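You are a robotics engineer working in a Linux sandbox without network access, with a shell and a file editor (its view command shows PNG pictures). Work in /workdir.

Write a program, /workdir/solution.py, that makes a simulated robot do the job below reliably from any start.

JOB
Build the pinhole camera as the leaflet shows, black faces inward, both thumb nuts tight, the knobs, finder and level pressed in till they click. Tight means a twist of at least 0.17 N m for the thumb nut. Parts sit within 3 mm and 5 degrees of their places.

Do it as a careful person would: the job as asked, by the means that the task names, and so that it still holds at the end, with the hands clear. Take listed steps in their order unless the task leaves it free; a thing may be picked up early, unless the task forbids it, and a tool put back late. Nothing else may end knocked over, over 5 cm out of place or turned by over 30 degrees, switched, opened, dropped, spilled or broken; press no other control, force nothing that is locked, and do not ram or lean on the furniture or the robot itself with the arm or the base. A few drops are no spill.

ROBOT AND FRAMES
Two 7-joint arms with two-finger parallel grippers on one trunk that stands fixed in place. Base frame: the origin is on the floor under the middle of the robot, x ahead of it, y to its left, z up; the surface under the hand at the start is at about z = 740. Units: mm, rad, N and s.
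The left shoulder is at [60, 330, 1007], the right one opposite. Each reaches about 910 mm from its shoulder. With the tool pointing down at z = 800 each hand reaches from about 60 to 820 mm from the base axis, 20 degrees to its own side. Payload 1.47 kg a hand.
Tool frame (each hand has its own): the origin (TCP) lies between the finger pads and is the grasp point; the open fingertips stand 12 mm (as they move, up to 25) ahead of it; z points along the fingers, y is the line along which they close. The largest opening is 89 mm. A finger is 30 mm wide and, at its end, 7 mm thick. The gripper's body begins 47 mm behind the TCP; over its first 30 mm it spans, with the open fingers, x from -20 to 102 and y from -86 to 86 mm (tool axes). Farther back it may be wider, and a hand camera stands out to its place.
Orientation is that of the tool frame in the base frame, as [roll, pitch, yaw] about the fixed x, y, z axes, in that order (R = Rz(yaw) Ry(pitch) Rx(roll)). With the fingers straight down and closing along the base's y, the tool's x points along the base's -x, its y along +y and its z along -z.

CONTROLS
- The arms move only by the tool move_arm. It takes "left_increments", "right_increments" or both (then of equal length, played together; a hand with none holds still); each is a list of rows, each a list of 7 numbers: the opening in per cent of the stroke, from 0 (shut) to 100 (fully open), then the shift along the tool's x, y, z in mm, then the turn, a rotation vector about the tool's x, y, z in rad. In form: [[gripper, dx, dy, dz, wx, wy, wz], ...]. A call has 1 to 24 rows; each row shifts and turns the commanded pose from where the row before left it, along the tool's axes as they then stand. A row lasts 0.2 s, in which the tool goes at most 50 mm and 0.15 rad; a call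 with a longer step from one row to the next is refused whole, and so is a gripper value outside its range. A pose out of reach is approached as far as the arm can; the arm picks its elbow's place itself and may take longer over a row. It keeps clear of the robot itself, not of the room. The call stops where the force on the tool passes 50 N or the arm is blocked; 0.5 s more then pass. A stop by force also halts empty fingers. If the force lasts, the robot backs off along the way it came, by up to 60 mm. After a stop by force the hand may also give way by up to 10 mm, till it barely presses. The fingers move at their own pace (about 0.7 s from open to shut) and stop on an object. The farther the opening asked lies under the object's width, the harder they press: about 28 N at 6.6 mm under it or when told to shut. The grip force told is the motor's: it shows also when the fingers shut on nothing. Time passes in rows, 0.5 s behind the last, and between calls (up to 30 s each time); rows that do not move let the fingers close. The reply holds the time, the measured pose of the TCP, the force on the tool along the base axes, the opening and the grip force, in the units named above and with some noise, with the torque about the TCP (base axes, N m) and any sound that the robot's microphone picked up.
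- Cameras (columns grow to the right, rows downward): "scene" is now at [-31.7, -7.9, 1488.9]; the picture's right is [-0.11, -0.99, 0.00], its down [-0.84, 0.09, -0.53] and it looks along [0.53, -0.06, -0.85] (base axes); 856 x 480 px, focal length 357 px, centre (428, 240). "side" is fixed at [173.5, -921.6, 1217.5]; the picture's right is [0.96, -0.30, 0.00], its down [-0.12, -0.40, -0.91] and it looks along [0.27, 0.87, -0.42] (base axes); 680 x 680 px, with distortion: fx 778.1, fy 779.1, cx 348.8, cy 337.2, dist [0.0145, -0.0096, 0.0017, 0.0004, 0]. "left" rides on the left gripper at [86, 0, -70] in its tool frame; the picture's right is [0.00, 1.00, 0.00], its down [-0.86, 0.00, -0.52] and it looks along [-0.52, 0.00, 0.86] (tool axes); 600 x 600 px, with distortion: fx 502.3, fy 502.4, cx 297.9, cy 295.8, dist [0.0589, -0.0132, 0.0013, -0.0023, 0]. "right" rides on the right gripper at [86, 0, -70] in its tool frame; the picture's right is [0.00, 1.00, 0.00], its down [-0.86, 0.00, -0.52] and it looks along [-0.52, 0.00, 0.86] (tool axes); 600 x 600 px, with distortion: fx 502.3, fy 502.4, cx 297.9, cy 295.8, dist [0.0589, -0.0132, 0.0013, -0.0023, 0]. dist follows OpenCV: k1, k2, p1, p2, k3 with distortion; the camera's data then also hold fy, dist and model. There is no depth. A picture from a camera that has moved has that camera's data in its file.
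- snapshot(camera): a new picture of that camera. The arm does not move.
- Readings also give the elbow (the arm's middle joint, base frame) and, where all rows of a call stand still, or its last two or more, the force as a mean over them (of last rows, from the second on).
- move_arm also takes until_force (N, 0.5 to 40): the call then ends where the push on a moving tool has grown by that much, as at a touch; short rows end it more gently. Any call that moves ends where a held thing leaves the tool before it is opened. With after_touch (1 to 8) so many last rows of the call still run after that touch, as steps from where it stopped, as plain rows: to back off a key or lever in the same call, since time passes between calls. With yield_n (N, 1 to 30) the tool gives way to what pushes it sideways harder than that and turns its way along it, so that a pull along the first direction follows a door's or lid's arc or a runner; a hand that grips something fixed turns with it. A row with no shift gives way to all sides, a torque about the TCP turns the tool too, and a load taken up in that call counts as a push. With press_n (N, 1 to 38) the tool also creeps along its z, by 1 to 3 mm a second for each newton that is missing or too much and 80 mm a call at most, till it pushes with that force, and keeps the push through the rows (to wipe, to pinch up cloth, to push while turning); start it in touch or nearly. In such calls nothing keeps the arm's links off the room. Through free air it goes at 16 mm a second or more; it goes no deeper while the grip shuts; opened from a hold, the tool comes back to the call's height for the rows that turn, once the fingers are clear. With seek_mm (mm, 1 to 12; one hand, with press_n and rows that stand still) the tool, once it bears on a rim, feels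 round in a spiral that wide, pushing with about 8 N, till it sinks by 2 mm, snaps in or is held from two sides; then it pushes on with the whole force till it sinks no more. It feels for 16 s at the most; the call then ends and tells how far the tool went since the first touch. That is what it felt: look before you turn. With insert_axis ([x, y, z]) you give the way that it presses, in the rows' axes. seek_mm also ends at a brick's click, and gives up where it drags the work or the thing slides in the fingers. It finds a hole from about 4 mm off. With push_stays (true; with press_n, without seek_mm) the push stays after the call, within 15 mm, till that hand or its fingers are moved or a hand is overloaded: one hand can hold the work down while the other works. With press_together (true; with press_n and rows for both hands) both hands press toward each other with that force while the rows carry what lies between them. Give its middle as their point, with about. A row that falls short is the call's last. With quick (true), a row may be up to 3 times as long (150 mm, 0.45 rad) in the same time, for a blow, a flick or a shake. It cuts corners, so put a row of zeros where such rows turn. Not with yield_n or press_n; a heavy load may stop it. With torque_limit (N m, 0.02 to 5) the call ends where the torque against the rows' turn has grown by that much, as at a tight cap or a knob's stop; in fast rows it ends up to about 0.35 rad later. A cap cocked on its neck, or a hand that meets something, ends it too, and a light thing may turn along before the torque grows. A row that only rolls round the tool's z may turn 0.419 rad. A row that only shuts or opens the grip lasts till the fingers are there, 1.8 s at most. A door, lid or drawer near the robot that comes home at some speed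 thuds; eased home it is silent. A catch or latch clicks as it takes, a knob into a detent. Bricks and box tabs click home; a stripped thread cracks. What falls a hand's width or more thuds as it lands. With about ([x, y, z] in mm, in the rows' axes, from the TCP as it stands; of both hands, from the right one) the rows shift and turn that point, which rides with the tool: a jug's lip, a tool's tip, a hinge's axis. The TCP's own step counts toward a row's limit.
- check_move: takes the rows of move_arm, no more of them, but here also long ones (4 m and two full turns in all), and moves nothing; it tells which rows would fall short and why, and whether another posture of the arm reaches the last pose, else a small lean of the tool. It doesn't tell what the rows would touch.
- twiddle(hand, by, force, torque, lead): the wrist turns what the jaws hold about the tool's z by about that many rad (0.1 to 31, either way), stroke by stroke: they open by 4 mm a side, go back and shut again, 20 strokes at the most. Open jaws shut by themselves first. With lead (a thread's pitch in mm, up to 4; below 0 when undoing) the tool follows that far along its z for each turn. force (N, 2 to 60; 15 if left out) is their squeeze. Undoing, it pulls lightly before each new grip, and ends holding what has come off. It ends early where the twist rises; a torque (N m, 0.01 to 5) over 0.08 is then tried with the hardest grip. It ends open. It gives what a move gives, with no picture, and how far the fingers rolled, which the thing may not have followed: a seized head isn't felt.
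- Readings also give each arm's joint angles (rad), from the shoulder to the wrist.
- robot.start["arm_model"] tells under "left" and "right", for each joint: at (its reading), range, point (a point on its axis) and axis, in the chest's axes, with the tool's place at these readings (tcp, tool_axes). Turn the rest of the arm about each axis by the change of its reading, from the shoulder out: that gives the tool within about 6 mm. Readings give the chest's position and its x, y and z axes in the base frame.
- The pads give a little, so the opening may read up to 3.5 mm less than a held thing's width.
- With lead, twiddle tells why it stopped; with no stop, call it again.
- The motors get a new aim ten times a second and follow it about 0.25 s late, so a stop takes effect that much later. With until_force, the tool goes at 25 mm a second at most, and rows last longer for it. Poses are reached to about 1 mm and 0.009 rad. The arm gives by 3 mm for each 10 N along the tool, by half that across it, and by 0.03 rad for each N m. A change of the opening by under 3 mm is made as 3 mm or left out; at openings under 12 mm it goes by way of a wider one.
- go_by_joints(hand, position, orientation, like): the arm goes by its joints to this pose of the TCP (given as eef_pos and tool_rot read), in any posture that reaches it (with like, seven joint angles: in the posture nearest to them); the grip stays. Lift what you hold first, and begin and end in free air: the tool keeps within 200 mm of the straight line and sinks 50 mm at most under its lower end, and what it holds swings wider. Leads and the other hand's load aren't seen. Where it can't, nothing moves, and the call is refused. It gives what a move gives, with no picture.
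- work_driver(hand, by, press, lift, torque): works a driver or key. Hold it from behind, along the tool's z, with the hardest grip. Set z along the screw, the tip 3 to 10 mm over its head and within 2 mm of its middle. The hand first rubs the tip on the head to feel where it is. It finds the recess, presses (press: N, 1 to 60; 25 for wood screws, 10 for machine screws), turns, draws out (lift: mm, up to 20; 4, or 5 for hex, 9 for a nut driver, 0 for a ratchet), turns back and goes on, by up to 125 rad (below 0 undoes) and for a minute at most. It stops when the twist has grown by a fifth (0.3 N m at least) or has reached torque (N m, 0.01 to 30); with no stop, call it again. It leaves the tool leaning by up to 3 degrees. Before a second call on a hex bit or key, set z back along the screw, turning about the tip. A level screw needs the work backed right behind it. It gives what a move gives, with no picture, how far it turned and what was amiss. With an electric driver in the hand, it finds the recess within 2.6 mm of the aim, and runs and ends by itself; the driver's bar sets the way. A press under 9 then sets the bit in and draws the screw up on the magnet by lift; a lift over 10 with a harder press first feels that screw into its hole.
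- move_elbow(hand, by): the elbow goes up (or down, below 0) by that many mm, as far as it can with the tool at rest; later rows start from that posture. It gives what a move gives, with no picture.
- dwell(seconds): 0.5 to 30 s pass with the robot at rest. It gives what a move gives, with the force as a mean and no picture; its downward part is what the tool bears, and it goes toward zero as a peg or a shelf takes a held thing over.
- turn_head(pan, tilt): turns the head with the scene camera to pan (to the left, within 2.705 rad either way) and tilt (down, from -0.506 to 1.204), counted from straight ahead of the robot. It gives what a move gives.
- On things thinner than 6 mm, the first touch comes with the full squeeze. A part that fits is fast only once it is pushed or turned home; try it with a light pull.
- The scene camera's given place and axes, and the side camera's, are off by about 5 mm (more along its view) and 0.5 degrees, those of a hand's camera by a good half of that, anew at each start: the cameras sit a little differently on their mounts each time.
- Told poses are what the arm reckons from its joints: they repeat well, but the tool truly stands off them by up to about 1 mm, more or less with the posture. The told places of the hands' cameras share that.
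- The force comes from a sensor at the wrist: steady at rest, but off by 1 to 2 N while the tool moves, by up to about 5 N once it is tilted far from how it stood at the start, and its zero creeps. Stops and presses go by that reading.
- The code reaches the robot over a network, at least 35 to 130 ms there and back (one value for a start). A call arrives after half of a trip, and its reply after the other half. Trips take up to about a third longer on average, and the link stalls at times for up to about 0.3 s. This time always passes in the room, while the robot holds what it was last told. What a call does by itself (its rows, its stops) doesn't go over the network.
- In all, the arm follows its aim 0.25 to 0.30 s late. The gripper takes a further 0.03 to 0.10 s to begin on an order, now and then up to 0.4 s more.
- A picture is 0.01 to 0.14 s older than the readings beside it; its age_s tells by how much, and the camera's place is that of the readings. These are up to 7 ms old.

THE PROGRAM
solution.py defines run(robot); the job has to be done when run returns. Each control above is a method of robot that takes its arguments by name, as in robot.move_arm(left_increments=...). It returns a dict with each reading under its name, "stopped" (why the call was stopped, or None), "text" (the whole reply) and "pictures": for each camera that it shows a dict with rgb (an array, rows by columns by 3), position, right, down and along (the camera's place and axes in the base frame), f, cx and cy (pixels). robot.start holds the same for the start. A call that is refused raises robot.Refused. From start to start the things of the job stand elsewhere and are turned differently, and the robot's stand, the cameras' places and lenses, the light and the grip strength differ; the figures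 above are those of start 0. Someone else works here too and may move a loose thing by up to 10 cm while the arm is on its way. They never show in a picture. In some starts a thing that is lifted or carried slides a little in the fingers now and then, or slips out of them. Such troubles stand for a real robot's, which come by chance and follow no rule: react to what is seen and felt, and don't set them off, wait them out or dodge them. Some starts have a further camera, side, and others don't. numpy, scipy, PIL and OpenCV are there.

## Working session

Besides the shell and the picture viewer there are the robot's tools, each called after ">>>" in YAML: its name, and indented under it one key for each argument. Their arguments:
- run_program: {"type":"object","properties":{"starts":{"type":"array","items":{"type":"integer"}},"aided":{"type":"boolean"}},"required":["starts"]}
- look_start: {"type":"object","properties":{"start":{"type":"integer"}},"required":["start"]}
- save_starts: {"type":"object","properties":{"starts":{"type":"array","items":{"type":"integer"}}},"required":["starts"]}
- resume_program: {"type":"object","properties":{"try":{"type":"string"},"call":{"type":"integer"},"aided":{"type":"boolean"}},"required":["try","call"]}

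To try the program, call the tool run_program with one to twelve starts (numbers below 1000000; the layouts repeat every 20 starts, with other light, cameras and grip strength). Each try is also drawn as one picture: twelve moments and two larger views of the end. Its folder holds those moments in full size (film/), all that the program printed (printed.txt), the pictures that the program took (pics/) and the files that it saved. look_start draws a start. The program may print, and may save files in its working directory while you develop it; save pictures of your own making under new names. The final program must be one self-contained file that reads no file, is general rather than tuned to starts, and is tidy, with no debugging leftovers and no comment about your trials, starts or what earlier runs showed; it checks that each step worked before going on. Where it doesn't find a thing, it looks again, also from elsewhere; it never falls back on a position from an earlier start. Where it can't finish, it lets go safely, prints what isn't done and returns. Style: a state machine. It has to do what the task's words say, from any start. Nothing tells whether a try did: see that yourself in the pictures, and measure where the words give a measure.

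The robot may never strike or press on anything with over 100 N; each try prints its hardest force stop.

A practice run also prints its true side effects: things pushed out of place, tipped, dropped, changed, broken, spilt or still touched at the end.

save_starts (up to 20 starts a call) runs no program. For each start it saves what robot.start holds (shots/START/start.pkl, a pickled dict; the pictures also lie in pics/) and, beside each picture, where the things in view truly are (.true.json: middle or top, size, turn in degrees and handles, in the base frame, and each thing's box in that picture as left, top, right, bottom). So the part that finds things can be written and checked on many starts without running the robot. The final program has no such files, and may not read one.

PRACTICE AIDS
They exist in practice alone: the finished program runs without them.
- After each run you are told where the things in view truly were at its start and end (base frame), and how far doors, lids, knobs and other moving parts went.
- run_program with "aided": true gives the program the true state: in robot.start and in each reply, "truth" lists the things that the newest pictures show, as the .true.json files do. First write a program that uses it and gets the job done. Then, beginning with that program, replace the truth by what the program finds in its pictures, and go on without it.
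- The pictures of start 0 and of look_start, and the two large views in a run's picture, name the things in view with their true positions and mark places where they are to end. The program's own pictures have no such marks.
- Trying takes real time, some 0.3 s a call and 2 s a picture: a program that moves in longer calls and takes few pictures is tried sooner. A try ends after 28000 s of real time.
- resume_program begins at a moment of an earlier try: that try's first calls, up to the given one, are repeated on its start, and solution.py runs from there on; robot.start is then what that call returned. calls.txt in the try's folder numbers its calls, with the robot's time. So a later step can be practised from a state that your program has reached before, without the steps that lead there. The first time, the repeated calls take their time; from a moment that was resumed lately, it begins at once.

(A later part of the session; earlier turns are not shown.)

```bash
mkdir -p /workdir/dev && cd /workdir/dev && cat > exlib.py <<'E'
import math, time, pickle
import numpy as np, cv2
from scipy.spatial.transform import Rotation as Rot

def rpy(v): return Rot.from_euler('xyz', v).as_matrix()
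def Rz(a): return Rot.from_euler('z', a).as_matrix()
def Ry(a): return Rot.from_euler('y', a).as_matrix()
def Rx(a): return Rot.from_euler('x', a).as_matrix()
DOWN = np.diag([-1., 1., -1.])
def down(yaw): return Rz(yaw) @ DOWN
CAM_P = np.array([86., 0, -70]); CAM_R = np.array([[0,1.,0],[-.8557,0,-.5175],[-.5175,0,.8557]]).T

class X:
    def __init__(s, robot):
        s.r = robot; s.last = robot.start; s.grip = {'left':100,'right':100}; s.n=0
    def pose(s, h):
        return np.array(s.last[h+'_eef_pos'], float), rpy(s.last[h+'_tool_rot'])
    def rows(s, p0, R0, p1, R1, g, step=45, astep=0.14):
        rv = Rot.from_matrix(R0.T @ R1).as_rotvec()
        n = max(1, int(math.ceil(max(np.linalg.norm(p1-p0)/step, np.linalg.norm(rv)/astep))))
        out = []; R = R0
        for i in range(n):
            d = R.T @ ((p1-p0)/n)
            out.append([float(g), *map(float,d), *map(float, rv/n)])
            R = R @ Rot.from_rotvec(rv/n).as_matrix()
        return out
    def call(s, name, **kw):
        t=time.time()
        r = getattr(s.r, name)(**kw)
        if 'left_eef_pos' in r: s.last = r
        s.dt=time.time()-t
        return r
    def go(s, h, p, R, g=None, step=45, astep=0.14, **kw):
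        if g is not None: s.grip[h]=g
        p0,R0 = s.pose(h)
        rows = s.rows(p0,R0,np.array(p,float),R,s.grip[h],step,astep)
        for i in range(0,len(rows),24):
            r = s.call('move_arm', **{h+'_increments': rows[i:i+24]}, **kw)
            if r['stopped']: print('STOP', r['stopped']); break
        p1,R1 = s.pose(h)
        print(h,'go',np.round(p,1),'err',np.round(p1-p,1),np.round(Rot.from_matrix(R1@R.T).as_rotvec(),3),'t',r['time'],'real %.2f'%s.dt, 'J',r[h+'_joint angles'], 'F', r[h+'_ft_force'], 'gap', r[h+'_finger_gap'])
        return r
    def snap(s, c, name):
        r = s.call('snapshot', camera=c)
        p = r['pictures'][c]
        d = {k:(np.array(p[k]) if k=='rgb' else p[k]) for k in p.keys()}
        d['read']={k:r[k] for k in r.keys() if k not in ('pictures',)}
        pickle.dump(d, open(name+'.pkl','wb'))
        return d
    def look(s, h, target, dist, az, el, name):
        """camera looks at target from dist, along azimuth az, depression el (deg)"""
        az=math.radians(az); el=math.radians(el)
        along=np.array([math.cos(az)*math.cos(el), math.sin(az)*math.cos(el), -math.sin(el)])
        right=np.array([-math.sin(az), math.cos(az), 0.])
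        dn=np.cross(along,right)
        R=np.column_stack([right,dn,along]) @ CAM_R.T
        p=np.array(target)-along*dist-R@CAM_P
        s.go(h,p,R)
        return s.snap(h,name)
E
cat > ex1.py <<'E'
def run(robot):
    x = X(robot)
    print([m for m in dir(robot) if not m.startswith('_')])
    r = x.go('left',[380,330,1118],down(0))
    print(r['text']); print(r.keys(), type(r['pictures']), list(r['pictures'].keys()))
    x.look('right',[760,-70,860],420,0,35,'leaf0')
    for i,(y,xx,z) in enumerate([(-160,720,790),(0,720,790),(0,790,900),(-160,790,900),(-80,760,850)]):
        x.look('right',[xx,y,z],250,0,35,'leaf%d'%(i+1))
    x.go('right',[400,-140,1050],down(0))
    x.look('right',[430,-100,760],240,0,59,'base0')
    x.look('right',[430,-100,760],240,0,88,'base1')
    x.look('right',[290,-130,750],220,0,75,'small0')
    x.look('right',[498,-416,770],220,0,80,'top0')
    x.look('right',[380,-440,770],260,0,59,'top1')
    x.go('right',[400,-400,1050],down(0))
    x.look('left',[480,200,780],330,0,59,'tray0')
    x.look('left',[509,254,780],230,-13,40,'tray1')
    x.look('left',[509,254,780],230,-13,88,'tray2')
    x.look('left',[500,110,780],230,-13,45,'tray3')
    x.call('turn_head',pan=0.0,tilt=1.1)
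    x.snap('scene','scene1')
E
cat exlib.py ex1.py > ../solution.py
```

```text
(no output)
```

>>> run_program:
  starts: [0]

```text
start 0: the program ran to its end; ended at 38 s after 35 calls; force stops 0; side effects: none; picture: runs/003_start0/film.png
truly, at the start (base frame, mm): camera base middle [430.0, -100.0, 790.0], turned -90.0 degrees; end block middle [330.0, -160.0, 775.0], turned 109.0 degrees; light baffle middle [441.0, 315.0, 778.0], turned -13.0 degrees; film roller middle [356.0, -448.0, 790.0], turned -91.0 degrees; end block middle [587.0, -80.0, 775.0], turned 77.0 degrees; light baffle middle [424.0, 237.0, 778.0], turned -13.0 degrees; film roller middle [354.0, -508.0, 790.0], turned -91.0 degrees; film roll middle [256.0, 193.0, 772.0], turned -66.0 degrees; empty spool middle [399.0, 130.0, 794.0], turned -103.0 degrees; front panel middle [509.0, 254.0, 779.0], turned -103.0 degrees; window panel middle [583.0, 237.0, 779.0], turned -103.0 degrees; pinhole plate middle [476.0, 112.0, 778.0], turned -103.0 degrees; sliding shutter middle [549.0, 96.0, 792.0], turned -103.0 degrees; top plate middle [498.0, -416.0, 772.0], turned -91.0 degrees; thumb nut middle [501.0, 12.0, 747.0], turned -26.0 degrees; thumb nut middle [351.0, -80.0, 747.0], turned 151.0 degrees
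truly, at the end (base frame, mm): camera base middle [430.0, -100.0, 790.0], turned -90.0 degrees; end block middle [330.0, -160.0, 775.0], turned 109.0 degrees; light baffle middle [441.0, 315.0, 778.0], turned -13.0 degrees; film roller middle [356.0, -448.0, 790.0], turned -91.0 degrees; end block middle [587.0, -80.0, 775.0], turned 77.0 degrees; light baffle middle [424.0, 237.0, 778.0], turned -13.0 degrees; film roller middle [354.0, -508.0, 790.0], turned -91.0 degrees; film roll middle [256.0, 193.0, 772.0], turned -66.0 degrees; empty spool middle [399.0, 130.0, 794.0], turned -103.0 degrees; front panel middle [509.0, 254.0, 779.0], turned -103.0 degrees; window panel middle [583.0, 237.0, 779.0], turned -103.0 degrees; pinhole plate middle [476.0, 112.0, 778.0], turned -103.0 degrees; sliding shutter middle [549.0, 96.0, 792.0], turned -103.0 degrees; top plate middle [498.0, -416.0, 772.0], turned -91.0 degrees; thumb nut middle [501.0, 12.0, 747.0], turned -26.0 degrees; thumb nut middle [351.0, -80.0, 747.0], turned 151.0 degrees
0.494, -0.461, 1.761, -0.04, 0.586, -2.512] F [0.2, 0.9, -0.3] gap 88.8
right go [ 692.2    0.  1014.1] err [-0.2  0.6 -0. ] [ 0.001  0.    -0.004] t 11.2 real 1.57 J [0.801, 0.609, -0.393, 1.239, 0.024, 0.963, -2.632] F [0.1, 0.9, -0.6] gap 88.8
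right go [ 692.2 -160.  1014.1] err [ 0.1 -1.  -0.3] [ 0.001  0.    -0.003] t 12.9 real 1.19 J [0.672, 0.351, -0.445, 1.637, 0.052, 0.785, -2.887] F [0.1, 0.1, -0.1] gap 88.8
right go [662.2 -80.  964.1] err [-0.1  1.1  0.1] [0.001 0.001 0.001] t 14.4 real 1.33 J [0.831, 0.4, -0.457, 1.714, 0.005, 0.686, -2.707] F [-0.1, 0.9, -0.5] gap 88.8
right go [ 400 -140 1050] err [ 0.3 -0.7  0.9] [-0.002 -0.004  0.   ] t 16.5 real 1.77 J [0.965, -0.335, -0.387, 2.11, -0.131, 1.344, -2.515] F [0.3, 0.0, -0.6] gap 88.8
right go [ 392.2 -100.   895.5] err [-0.5 -0.2  0. ] [0.001 0.007 0.002] t 17.9 real 1.14 J [0.988, -0.127, -0.379, 2.389, -0.054, 0.881, -2.498] F [-0.1, 0.1, 0.0] gap 88.8
right go [ 462.6 -100.   896.8] err [-0.2 -0.2  0.2] [-0.001 -0.006  0.002] t 19.5 real 1.93 J [0.778, 0.456, -0.436, 1.67, 0.344, 1.552, -2.902] F [-0.3, -0.6, 0.0] gap 88.8
right go [ 296.2 -130.   871.3] err [-0.8  0.2  0.6] [ 0.001  0.004 -0.002] t 21.2 real 1.45 J [1.009, -0.237, -0.405, 2.541, 0.086, 1.052, -2.564] F [-0.4, -0.4, -0.2] gap 88.8
right go [ 514.7 -416.   890.3] err [ 1.2  0.5 -0.1] [ 0.001  0.004 -0.004] t 25.1 real 4.09 J [1.958, -1.136, -1.574, 1.695, -0.955, 1.841, -2.62] F [-0.1, -0.1, -0.3] gap 88.8
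right go [ 331.9 -440.   922.6] err [-1.4 -0.9 -0.4] [-0.006 -0.01   0.005] t 26.8 real 1.60 J [1.004, -1.417, -1.012, 2.595, -1.018, 1.709, -2.608] F [0.1, -0.2, -0.3] gap 88.8
right go [ 400 -400 1050] err [ 1.3 -1.2 -1.7] [ 0.004  0.005 -0.004] t 29.1 real 2.01 J [1.333, -1.107, -0.901, 2.15, -0.794, 1.794, -2.539] F [-0.2, 0.1, -0.2] gap 88.8
left go [395.8 200.  992.6] err [ 0.2  0.3 -0.3] [ 0.002 -0.003 -0.001] t 30.9 real 1.58 J [0.785, -0.415, -0.363, 2.346, -0.157, 1.194, -2.632] F [-0.1, -0.1, 0.2] gap 88.8
left go [438.7 270.2 889.4] err [-0.3 -0.   0.6] [-0.     0.005  0.002] t 32.2 real 1.15 J [0.667, -0.422, -0.578, 2.751, -0.424, 0.459, -2.918] F [0.1, 0.4, 0.1] gap 88.8
left go [541.1 246.6 906.8] err [ 0.5  0.7 -0.2] [-0.    -0.008  0.003] t 34.4 real 2.58 J [2.653, -0.782, -2.15, 1.426, -0.504, 1.765, -2.822] F [0.1, 0.0, 0.2] gap 88.8
left go [439.2 124.  895.2] err [-0.7  0.3 -0.2] [0.    0.004 0.   ] t 36.5 real 1.83 J [1.702, -0.401, -1.168, 2.475, -0.7, 0.714, -2.334] F [-0.5, 0.2, -0.1] gap 88.8
```

```bash
cd /workdir; ls runs/003_start0 runs/003_start0/pics | head -80; head -30 runs/003_start0/printed.txt; head -5 runs/003_start0/calls.txt
```

```text
runs/003_start0:
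base0.pkl
base1.pkl
calls.txt
film
film.png
leaf0.pkl
leaf1.pkl
leaf2.pkl
leaf3.pkl
leaf4.pkl
leaf5.pkl
pics
printed.txt
scene1.pkl
small0.pkl
solution.py
top0.pkl
top1.pkl
tray0.pkl
tray1.pkl
tray2.pkl
tray3.pkl

runs/003_start0/pics:
000_left.json
000_left.png
000_right.json
000_right.png
000_scene.json
000_scene.png
000_side.json
000_side.png
003_right.json
003_right.png
006_right.json
006_right.png
008_right.json
008_right.png
010_right.json
010_right.png
013_right.json
013_right.png
015_right.json
015_right.png
018_right.json
018_right.png
021_right.json
021_right.png
023_right.json
023_right.png
026_right.json
026_right.png
028_right.json
028_right.png
032_left.json
032_left.png
034_left.json
034_left.png
036_left.json
036_left.png
039_left.json
039_left.png
041_scene.json
041_scene.png
['Refused', 'start']
left go [ 380  330 1118] err [-0.7  0.2  0.3] [-0.003  0.    -0.001] t 1.9 real 1.64 J [0.686, -0.604, -0.461, 2.079, -0.253, 1.614, -2.855] F [0.2, -0.2, -0.1] gap 88.8
time: 1.9
left_eef_pos: [379.3, 330.2, 1118.3]
left_tool_rot: [-3.139, 0.0, 3.141]
left_ft_force: [0.2, -0.2, -0.1]
left_moment: [0.02, 0.04, 0.0]
left_finger_gap: 88.8
left_gripper_force: 0.0
left_joint angles: [0.686, -0.604, -0.461, 2.079, -0.253, 1.614, -2.855]
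left_elbow: [-24.1, 428.9, 1275.1]
right_eef_pos: [366.3, -140.5, 1118.1]
right_tool_rot: [-3.14, 0.002, -3.141]
right_ft_force: [-0.2, 0.2, 0.1]
right_moment: [-0.02, -0.03, -0.01]
right_finger_gap: 88.8
right_gripper_force: 0.1
right_joint angles: [1.059, -0.421, -0.38, 1.983, -0.154, 1.553, -2.429]
right_elbow: [40.1, -405.0, 1294.2]
left joints allow a turn about the tool's z of: [1.396, -6.283]
chest position: [0.2, -0.1, 1007.0]
chest axes: [[1.0, 0.0001, 0.0], [-0.0001, 1.0, 0.0001], [0.0, -0.0001, 1.0]]
head pan, tilt: [-0.112, 1.012]
dict_keys(['stopped', 'text', 'time', 'left_eef_pos', 'left_tool_rot', 'left_ft_force', 'left_moment', 'left_finger_gap', 'left_gripper_force', 'left_joint angles', 'left_elbow', 'right_eef_pos', 'right_tool_rot', 'right_ft_force', 'right_moment', 'right_finger_gap', 'right_gripper_force', 'right_joint angles', 'right_elbow', "left joints allow a turn about the tool's z of", 'chest position', 'chest axes', 'head pan, tilt', 'pictures']) <class 'dict'> []
right go [ 522.9  -70.  1071.6] err [-0.2  0.1  0.6] [-0.001  0.001 -0.004] t 4.1 real 1.88 J [1.011, -0.099, -0.398, 1.963, -0.339, 0.951, -2.377] F [0.2, 0.7, -0.2] gap 88.8
right go [ 622.2 -160.   904.1] err [-0.1  2.  -0.3] [ 0.003 -0.001  0.005] t 6.6 real 1.91 J [0.806, 0.269, -0.503, 2.089, -0.012, 0.419, -2.789] F [0.3, 0.7, -0.5] gap 88.8
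right go [622.2   0.  904.1] err [ 0.9 -2.4 -1.1] [-0.005 -0.001  0.001] t 8.9 real 1.57 J [0.979, 0.494, -0.461, 1.761, -0.04, 0.586, -2.512] F [0.2, 0.9, -0.3] gap 88.8
right go [ 692.2    0.  1014.1] err [-0.2  0.6 -0. ] [ 0.001  0.    -0.004] t 11.2 real 1.57 J [0.801, 0.609, -0.393, 1.239, 0.024, 0.963, -2.632] F [0.1, 0.9, -0.6] gap 88.8
right go [ 692.2 -160.  1014.1] err [ 0.1 -1.  -0.3] [ 0.001  0.    -0.003] t 12.9 real 1.19 J [0.672, 0.351, -0.445, 1.637, 0.052, 0.785, -2.887] F [0.1, 0.1, -0.1] gap 88.8
right go [662.2 -80.  964.1] err [-0.1  1.1  0.1] [0.001 0.001 0.001] t 14.4 real 1.33 J [0.831, 0.4, -0.457, 1.714, 0.005, 0.686, -2.707] F [-0.1, 0.9, -0.5] gap 88.8
1 1.9 s move_arm
2 4.1 s move_arm
3 4.2 s snapshot
4 6.6 s move_arm
5 6.6 s snapshot
```

```bash
cd /workdir; python3 - <<'E'
import pickle,numpy as np,cv2
from PIL import Image
def L(n): return pickle.load(open(f'runs/003_start0/{n}.pkl','rb'))['rgb']
for n in ['leaf0','leaf1','leaf2','leaf3','leaf4','leaf5']:
    Image.fromarray(L(n)[::-1,::-1]).resize((1200,1200),Image.LANCZOS).save(f'v/{n}.png')
E
```

```text
(no output)
```

View /workdir/v/leaf0.png

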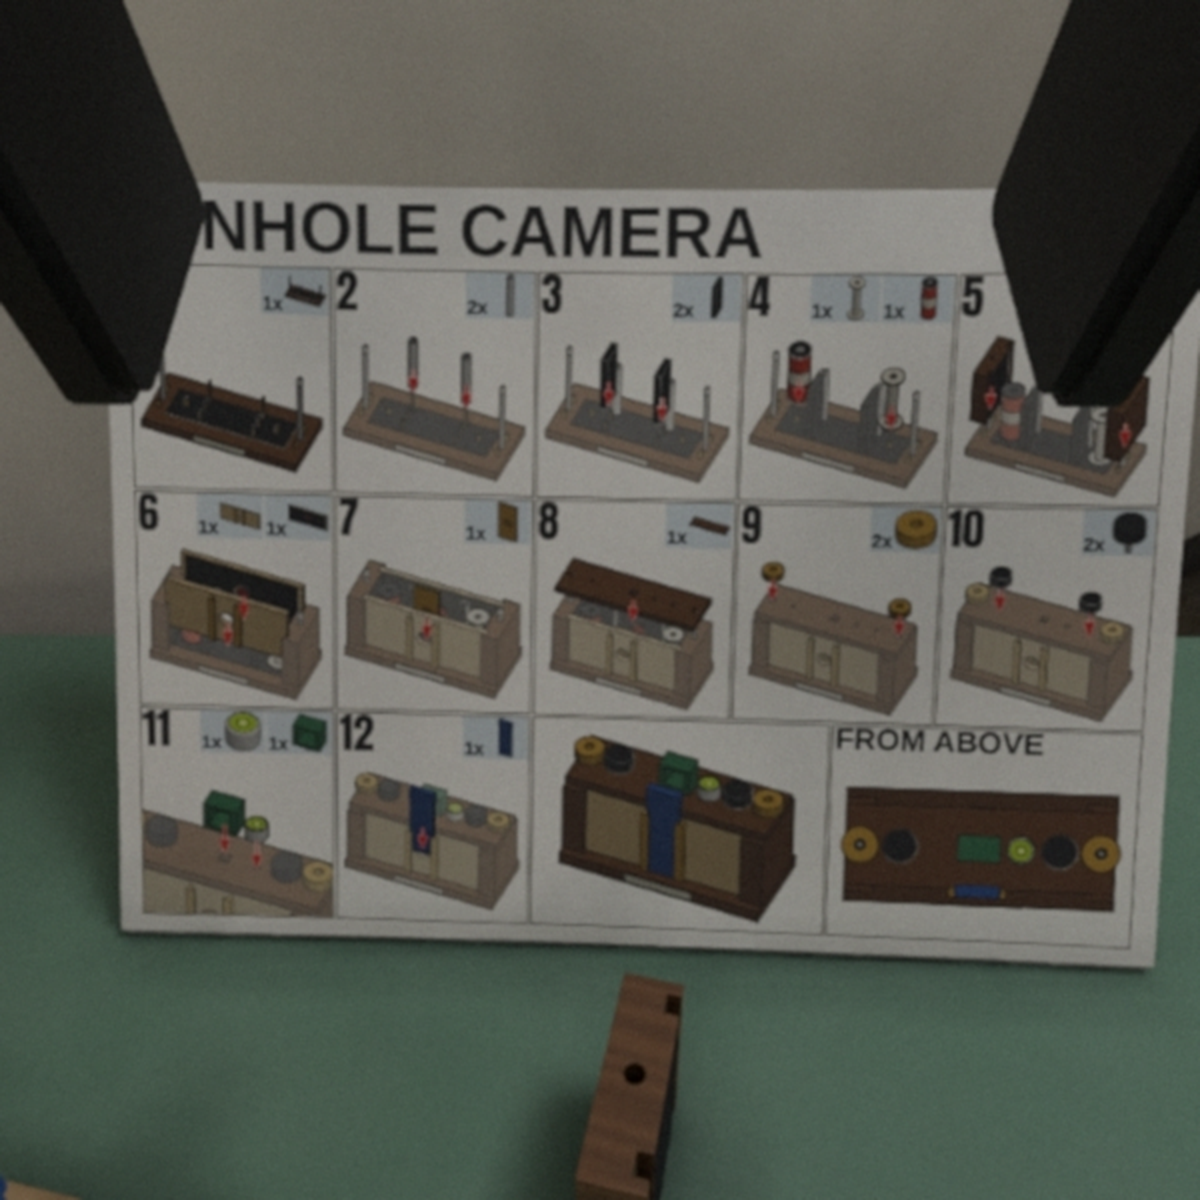

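View /workdir/v/leaf3.png

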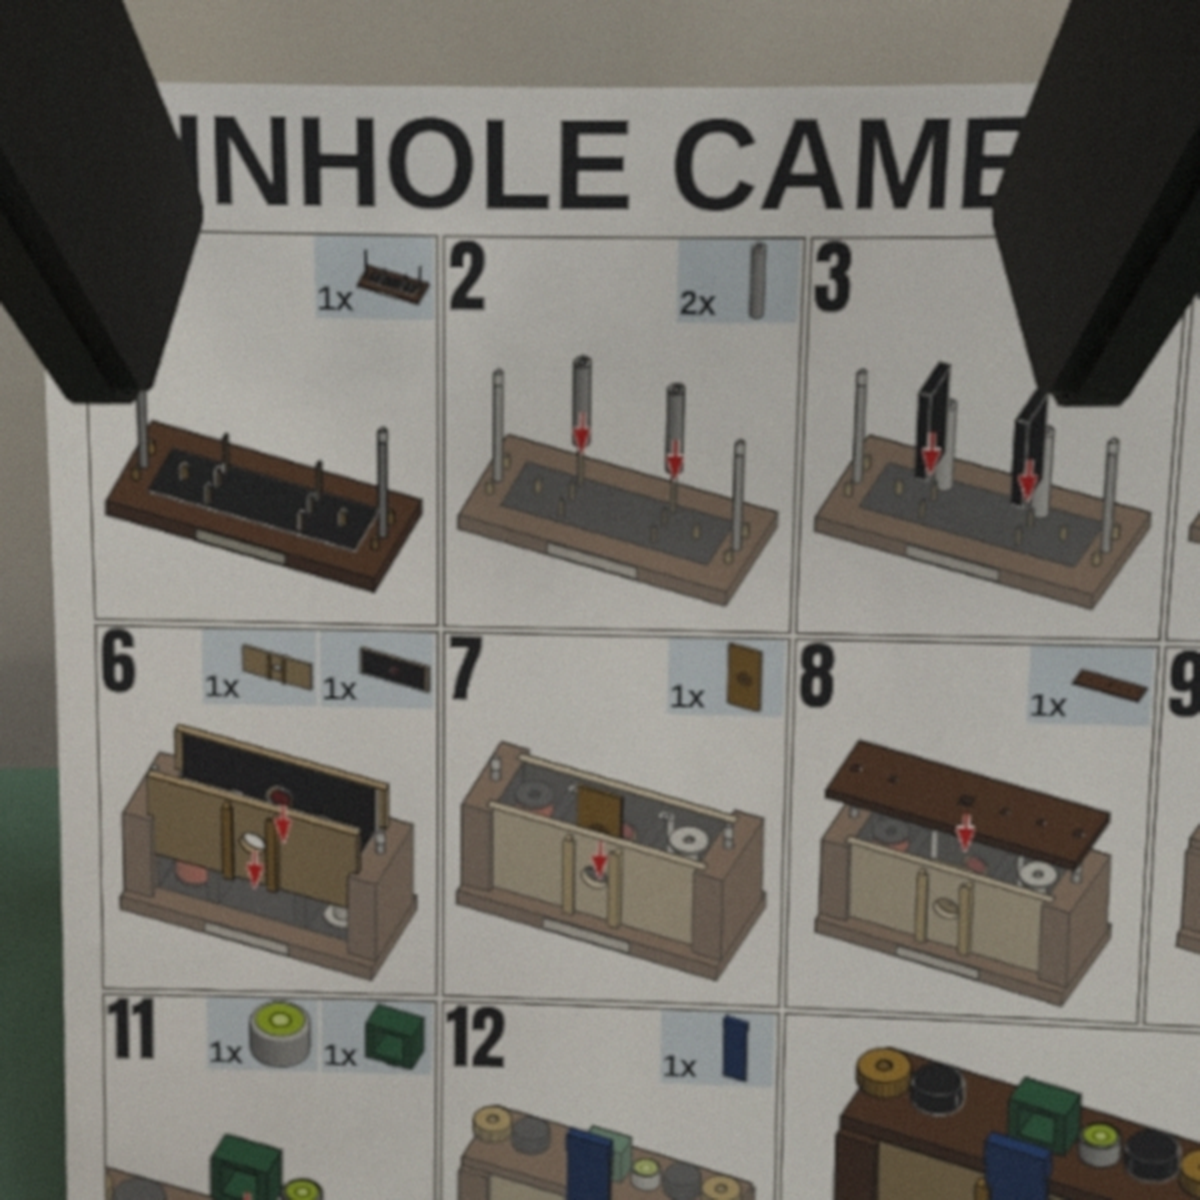

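```bash
cd /workdir; cat > dev/show.py <<'E'
import pickle,sys,numpy as np,cv2
from PIL import Image
def L(p):
    if p.endswith('.pkl'): return pickle.load(open(p,'rb'))['rgb']
    return np.array(Image.open(p).convert('RGB'))
def gam(a,g=0.7): return (255*(a/255.)**g).astype(np.uint8)
def mont(ims,cols,out):
    h=max(i.shape[0] for i in ims); w=max(i.shape[1] for i in ims)
    rows=(len(ims)+cols-1)//cols
    M=np.zeros((rows*h,cols*w,3),np.uint8)
    for j,i in enumerate(ims): M[(j//cols)*h:(j//cols)*h+i.shape[0],(j%cols)*w:(j%cols)*w+i.shape[1]]=i
    Image.fromarray(M).save(out)
def up(a,s): return cv2.resize(a,None,fx=s,fy=s,interpolation=cv2.INTER_CUBIC)
E
cd dev; python3 - <<'E'
from show import *
d='../runs/003_start0/'
mont([up(gam(L(d+'base0.pkl')[150:450]),2.3),up(gam(L(d+'base1.pkl')[170:430]),2.3)],1,'../v/a.png')
mont([up(gam(L(d+'small0.pkl')[100:500,50:550]),2.4)],1,'../v/b.png')
mont([up(gam(L(d+'top0.pkl')[200:400]),2.3),up(gam(L(d+'top1.pkl')[100:500]),2.3)],1,'../v/c.png')
E
```

```text
(no output)
```

View /workdir/v/a.png

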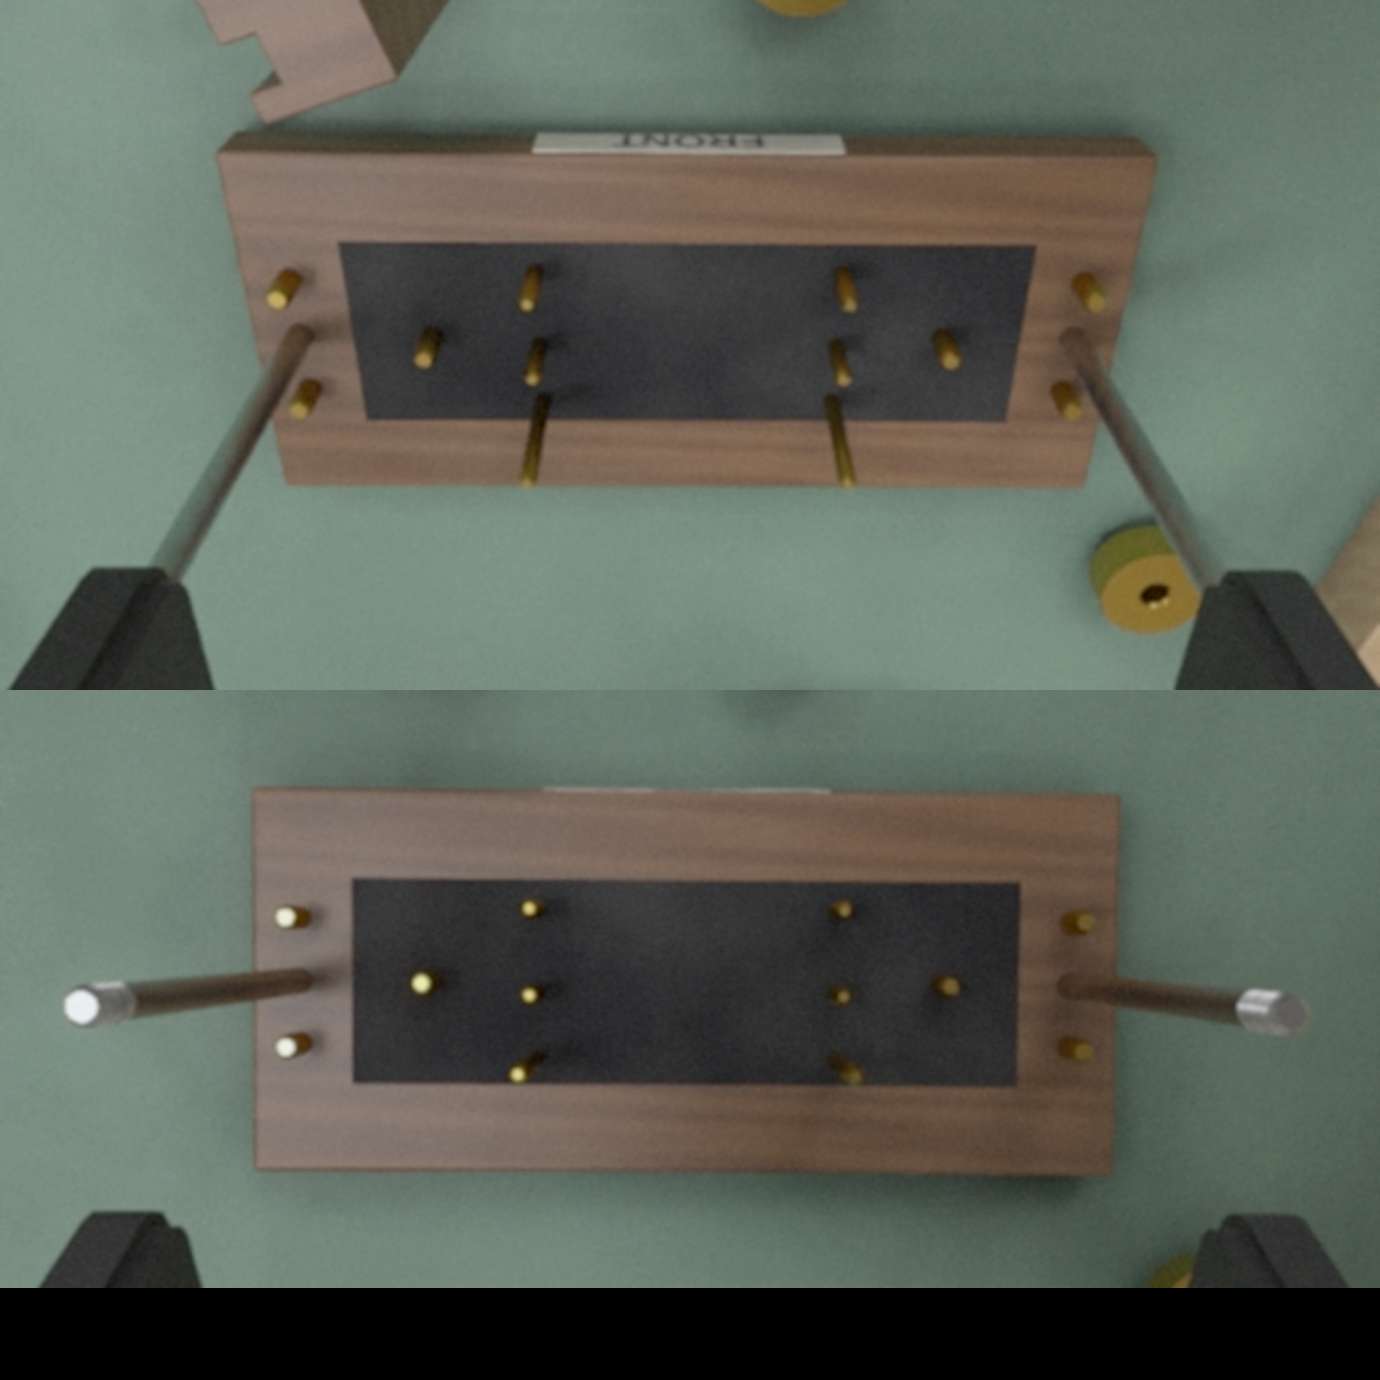

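View /workdir/v/b.png

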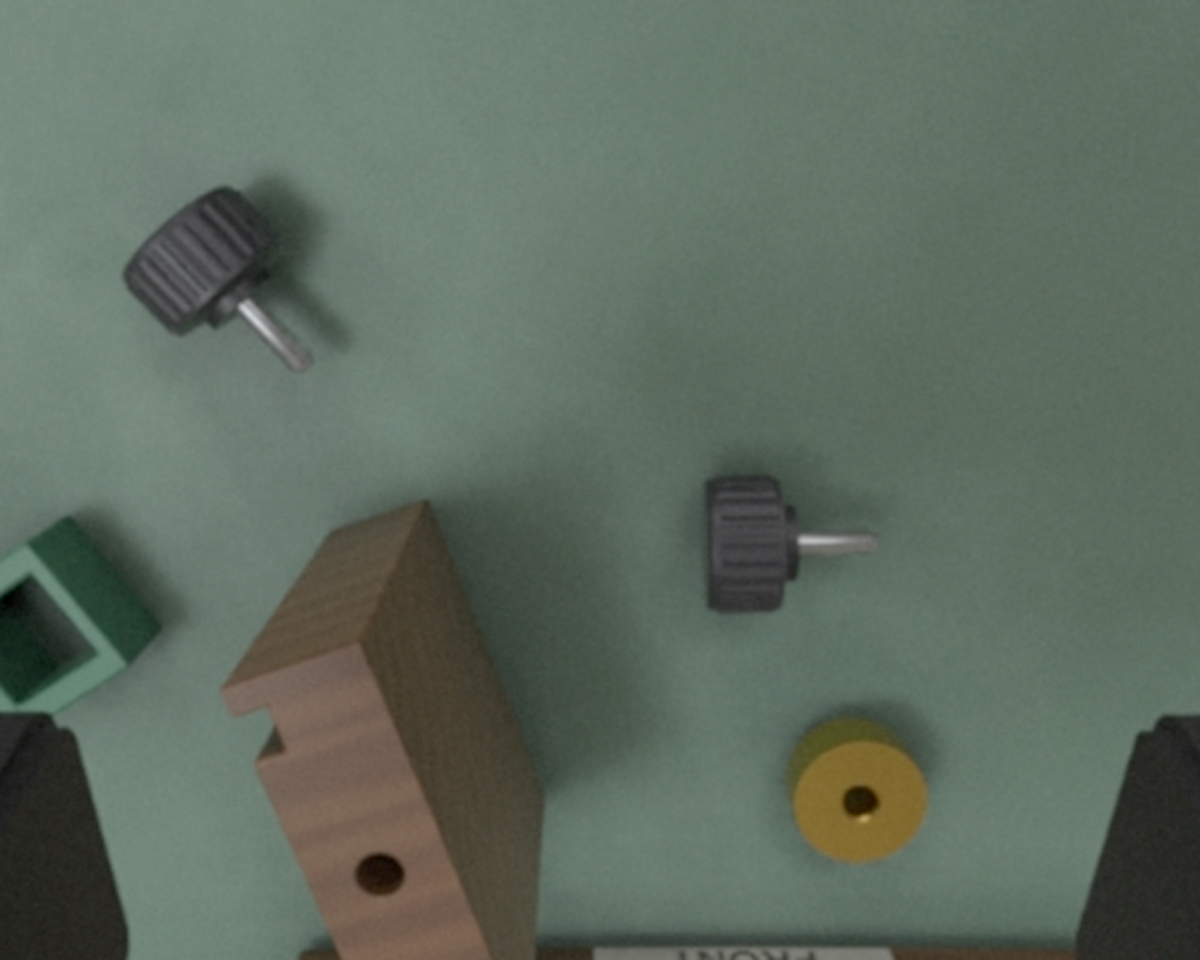

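View /workdir/v/c.png

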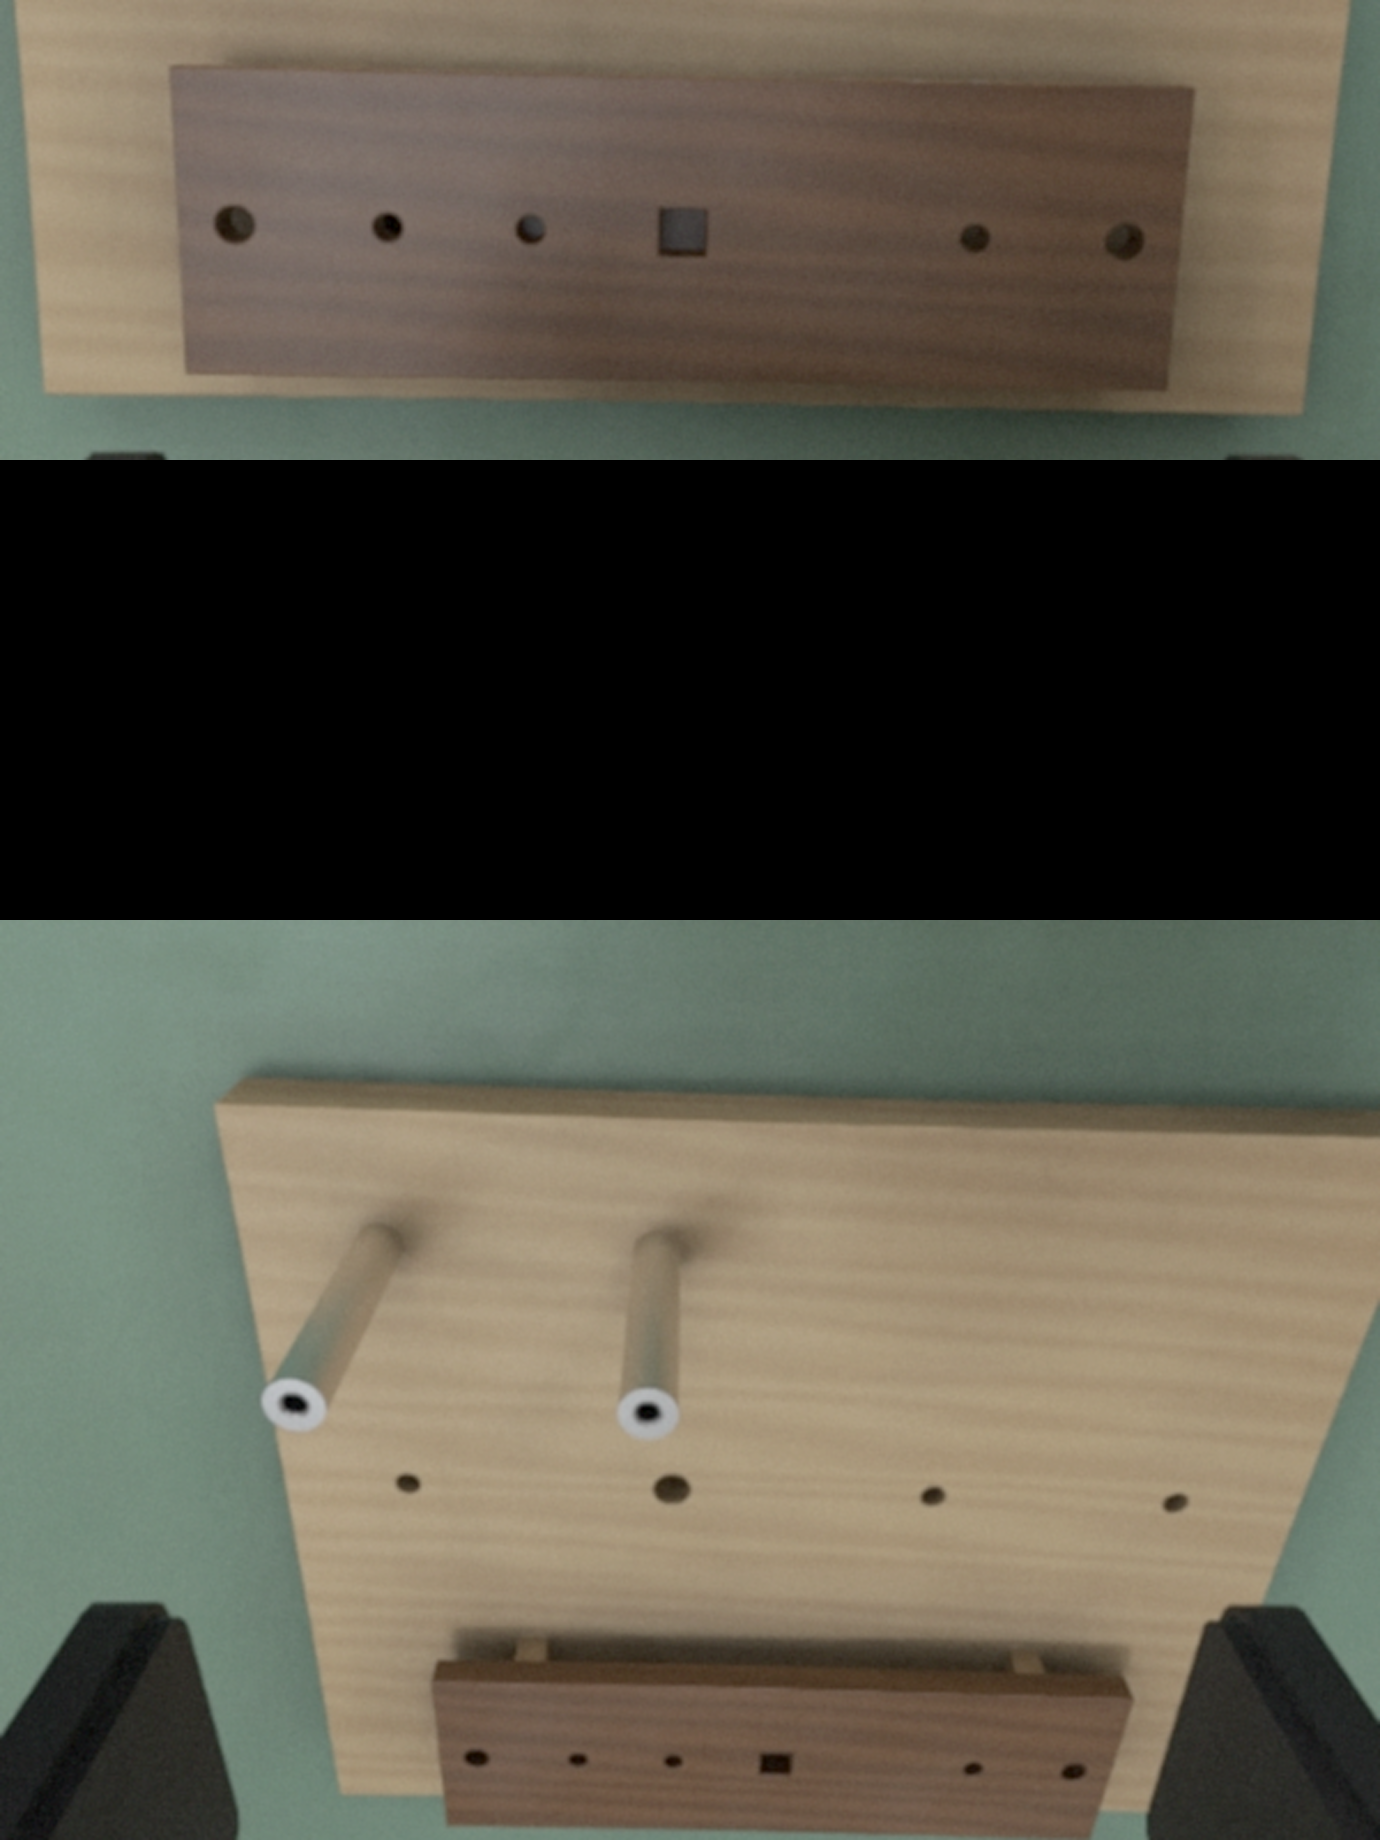

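```bash
cd /workdir/dev; python3 - <<'E'
from show import *
d='../runs/003_start0/'
mont([gam(L(d+f'tray{i}.pkl')) for i in range(4)],2,'../v/a.png')
mont([up(gam(L(d+'tray2.pkl')[230:480,50:550]),2.6)],1,'../v/b.png')
E
```

```text
(no output)
```

View /workdir/v/a.png

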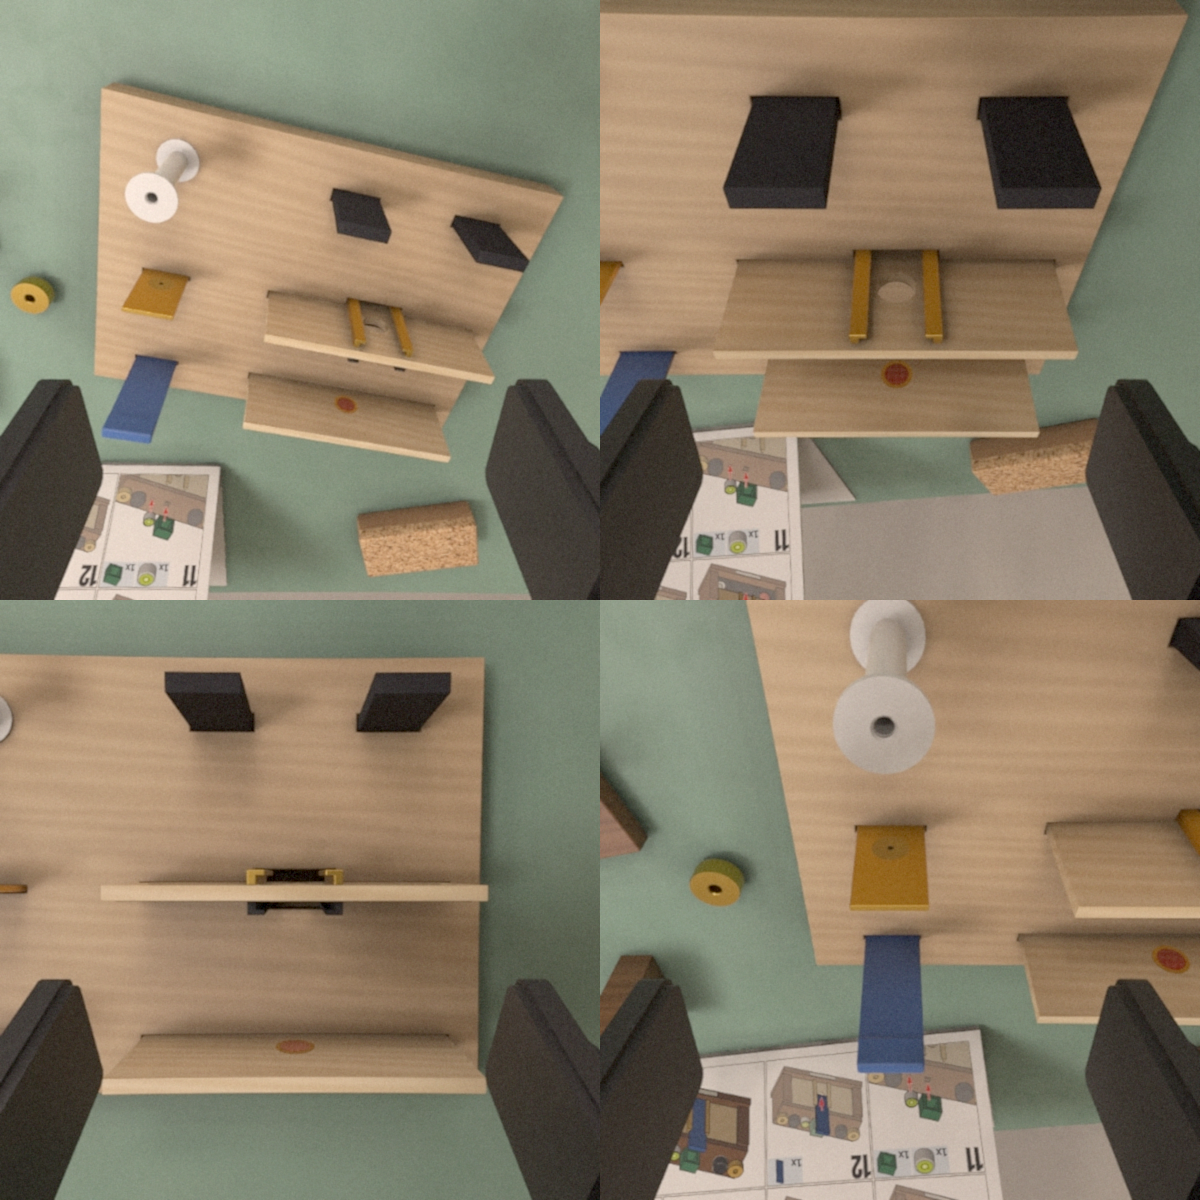

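View /workdir/v/b.png

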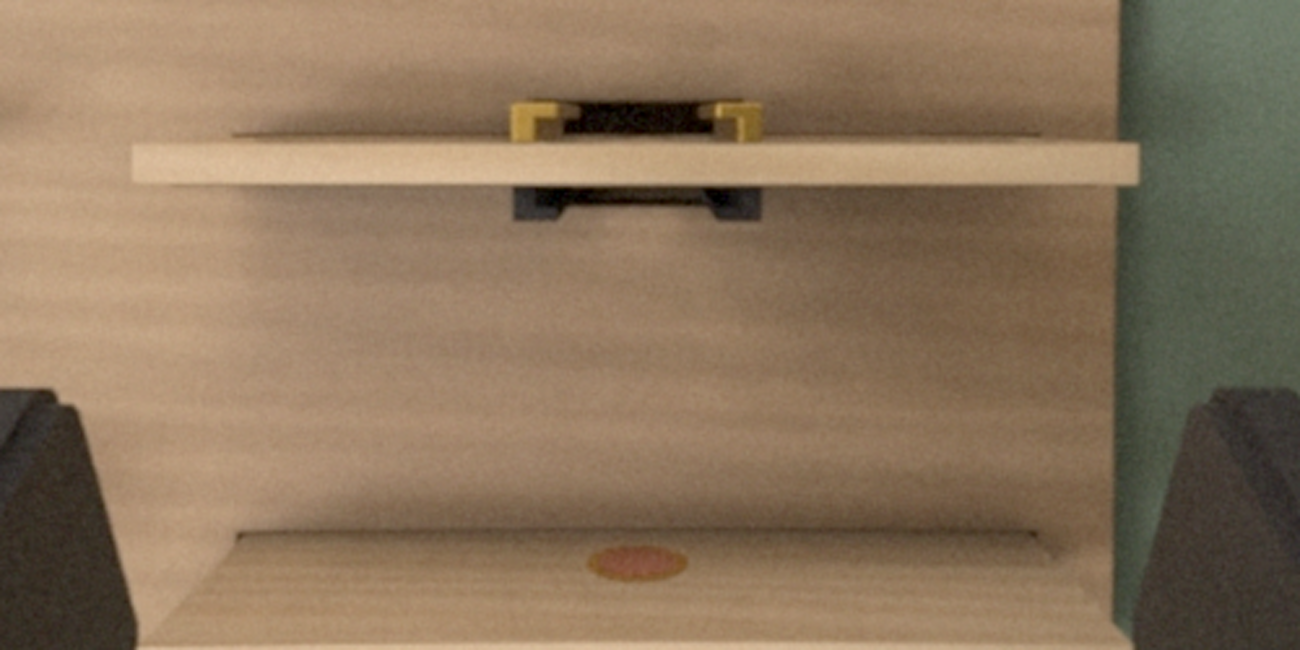

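```bash
cd /workdir/dev && cat > ex2.py <<'E'
def run(robot):
    x = X(robot)
    t0=time.time(); print('wall',t0)
    T={t['name']:t for t in robot.start['truth']} if isinstance(robot.start['truth'],list) else None
    print(type(robot.start['truth']), str(robot.start['truth'])[:300])
    s0 = abs(robot.start['left_eef_pos'][0]-380.2)<1
    if not s0:
        x.go('right',[400,-400,1100],down(0))
        d=x.look('left',[303,314,750],260,0,70,'fp0'); print(d['read'].get('truth'))
        d=x.look('left',[303,314,750],200,6,88,'fp1')
        d=x.look('left',[303,314,750],230,96,40,'fp2')
        d=x.look('left',[303,314,750],230,180,35,'fp3')
        print('wall',time.time())
        return
    x.go('left',[380,400,1118],down(0))
    for i,(az,el,dist) in enumerate([(0,59,270),(-45,59,270),(-90,59,270),(-135,59,270),(-180,59,270),(-225,59,270),(-270,59,270),(-180,85,280),(-90,85,280),(0,85,280),(0,40,270),(-90,35,270),(-150,35,270)]):
        d=x.look('right',[430,-100,780],dist,az,el,'b%02d'%i)
    x.go('right',[450,-200,1000],down(0))
    d=x.look('right',[582,-318,748],190,0,59,'lev0'); print(d['read'].get('truth'))
    d=x.look('right',[582,-318,748],190,-60,35,'lev1')
    d=x.look('right',[294,-228,748],190,0,85,'fin0'); print(d['read'].get('truth'))
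    d=x.look('right',[294,-228,748],190,-100,45,'fin1')
    x.go('right',[480,-100,1020],down(0))
    for g in (100,75,50,25,10,0):
        x.call('move_arm',right_increments=[[g,0,0,0,0,0,0]])
        d=x.snap('right','g%d'%g); print(g,d['read']['right_finger_gap'],d['read']['right_gripper_force'],d['read']['time'])
    print('wall',time.time())
E
cat exlib.py ex2.py > ../solution.py
```

```text
(no output)
```

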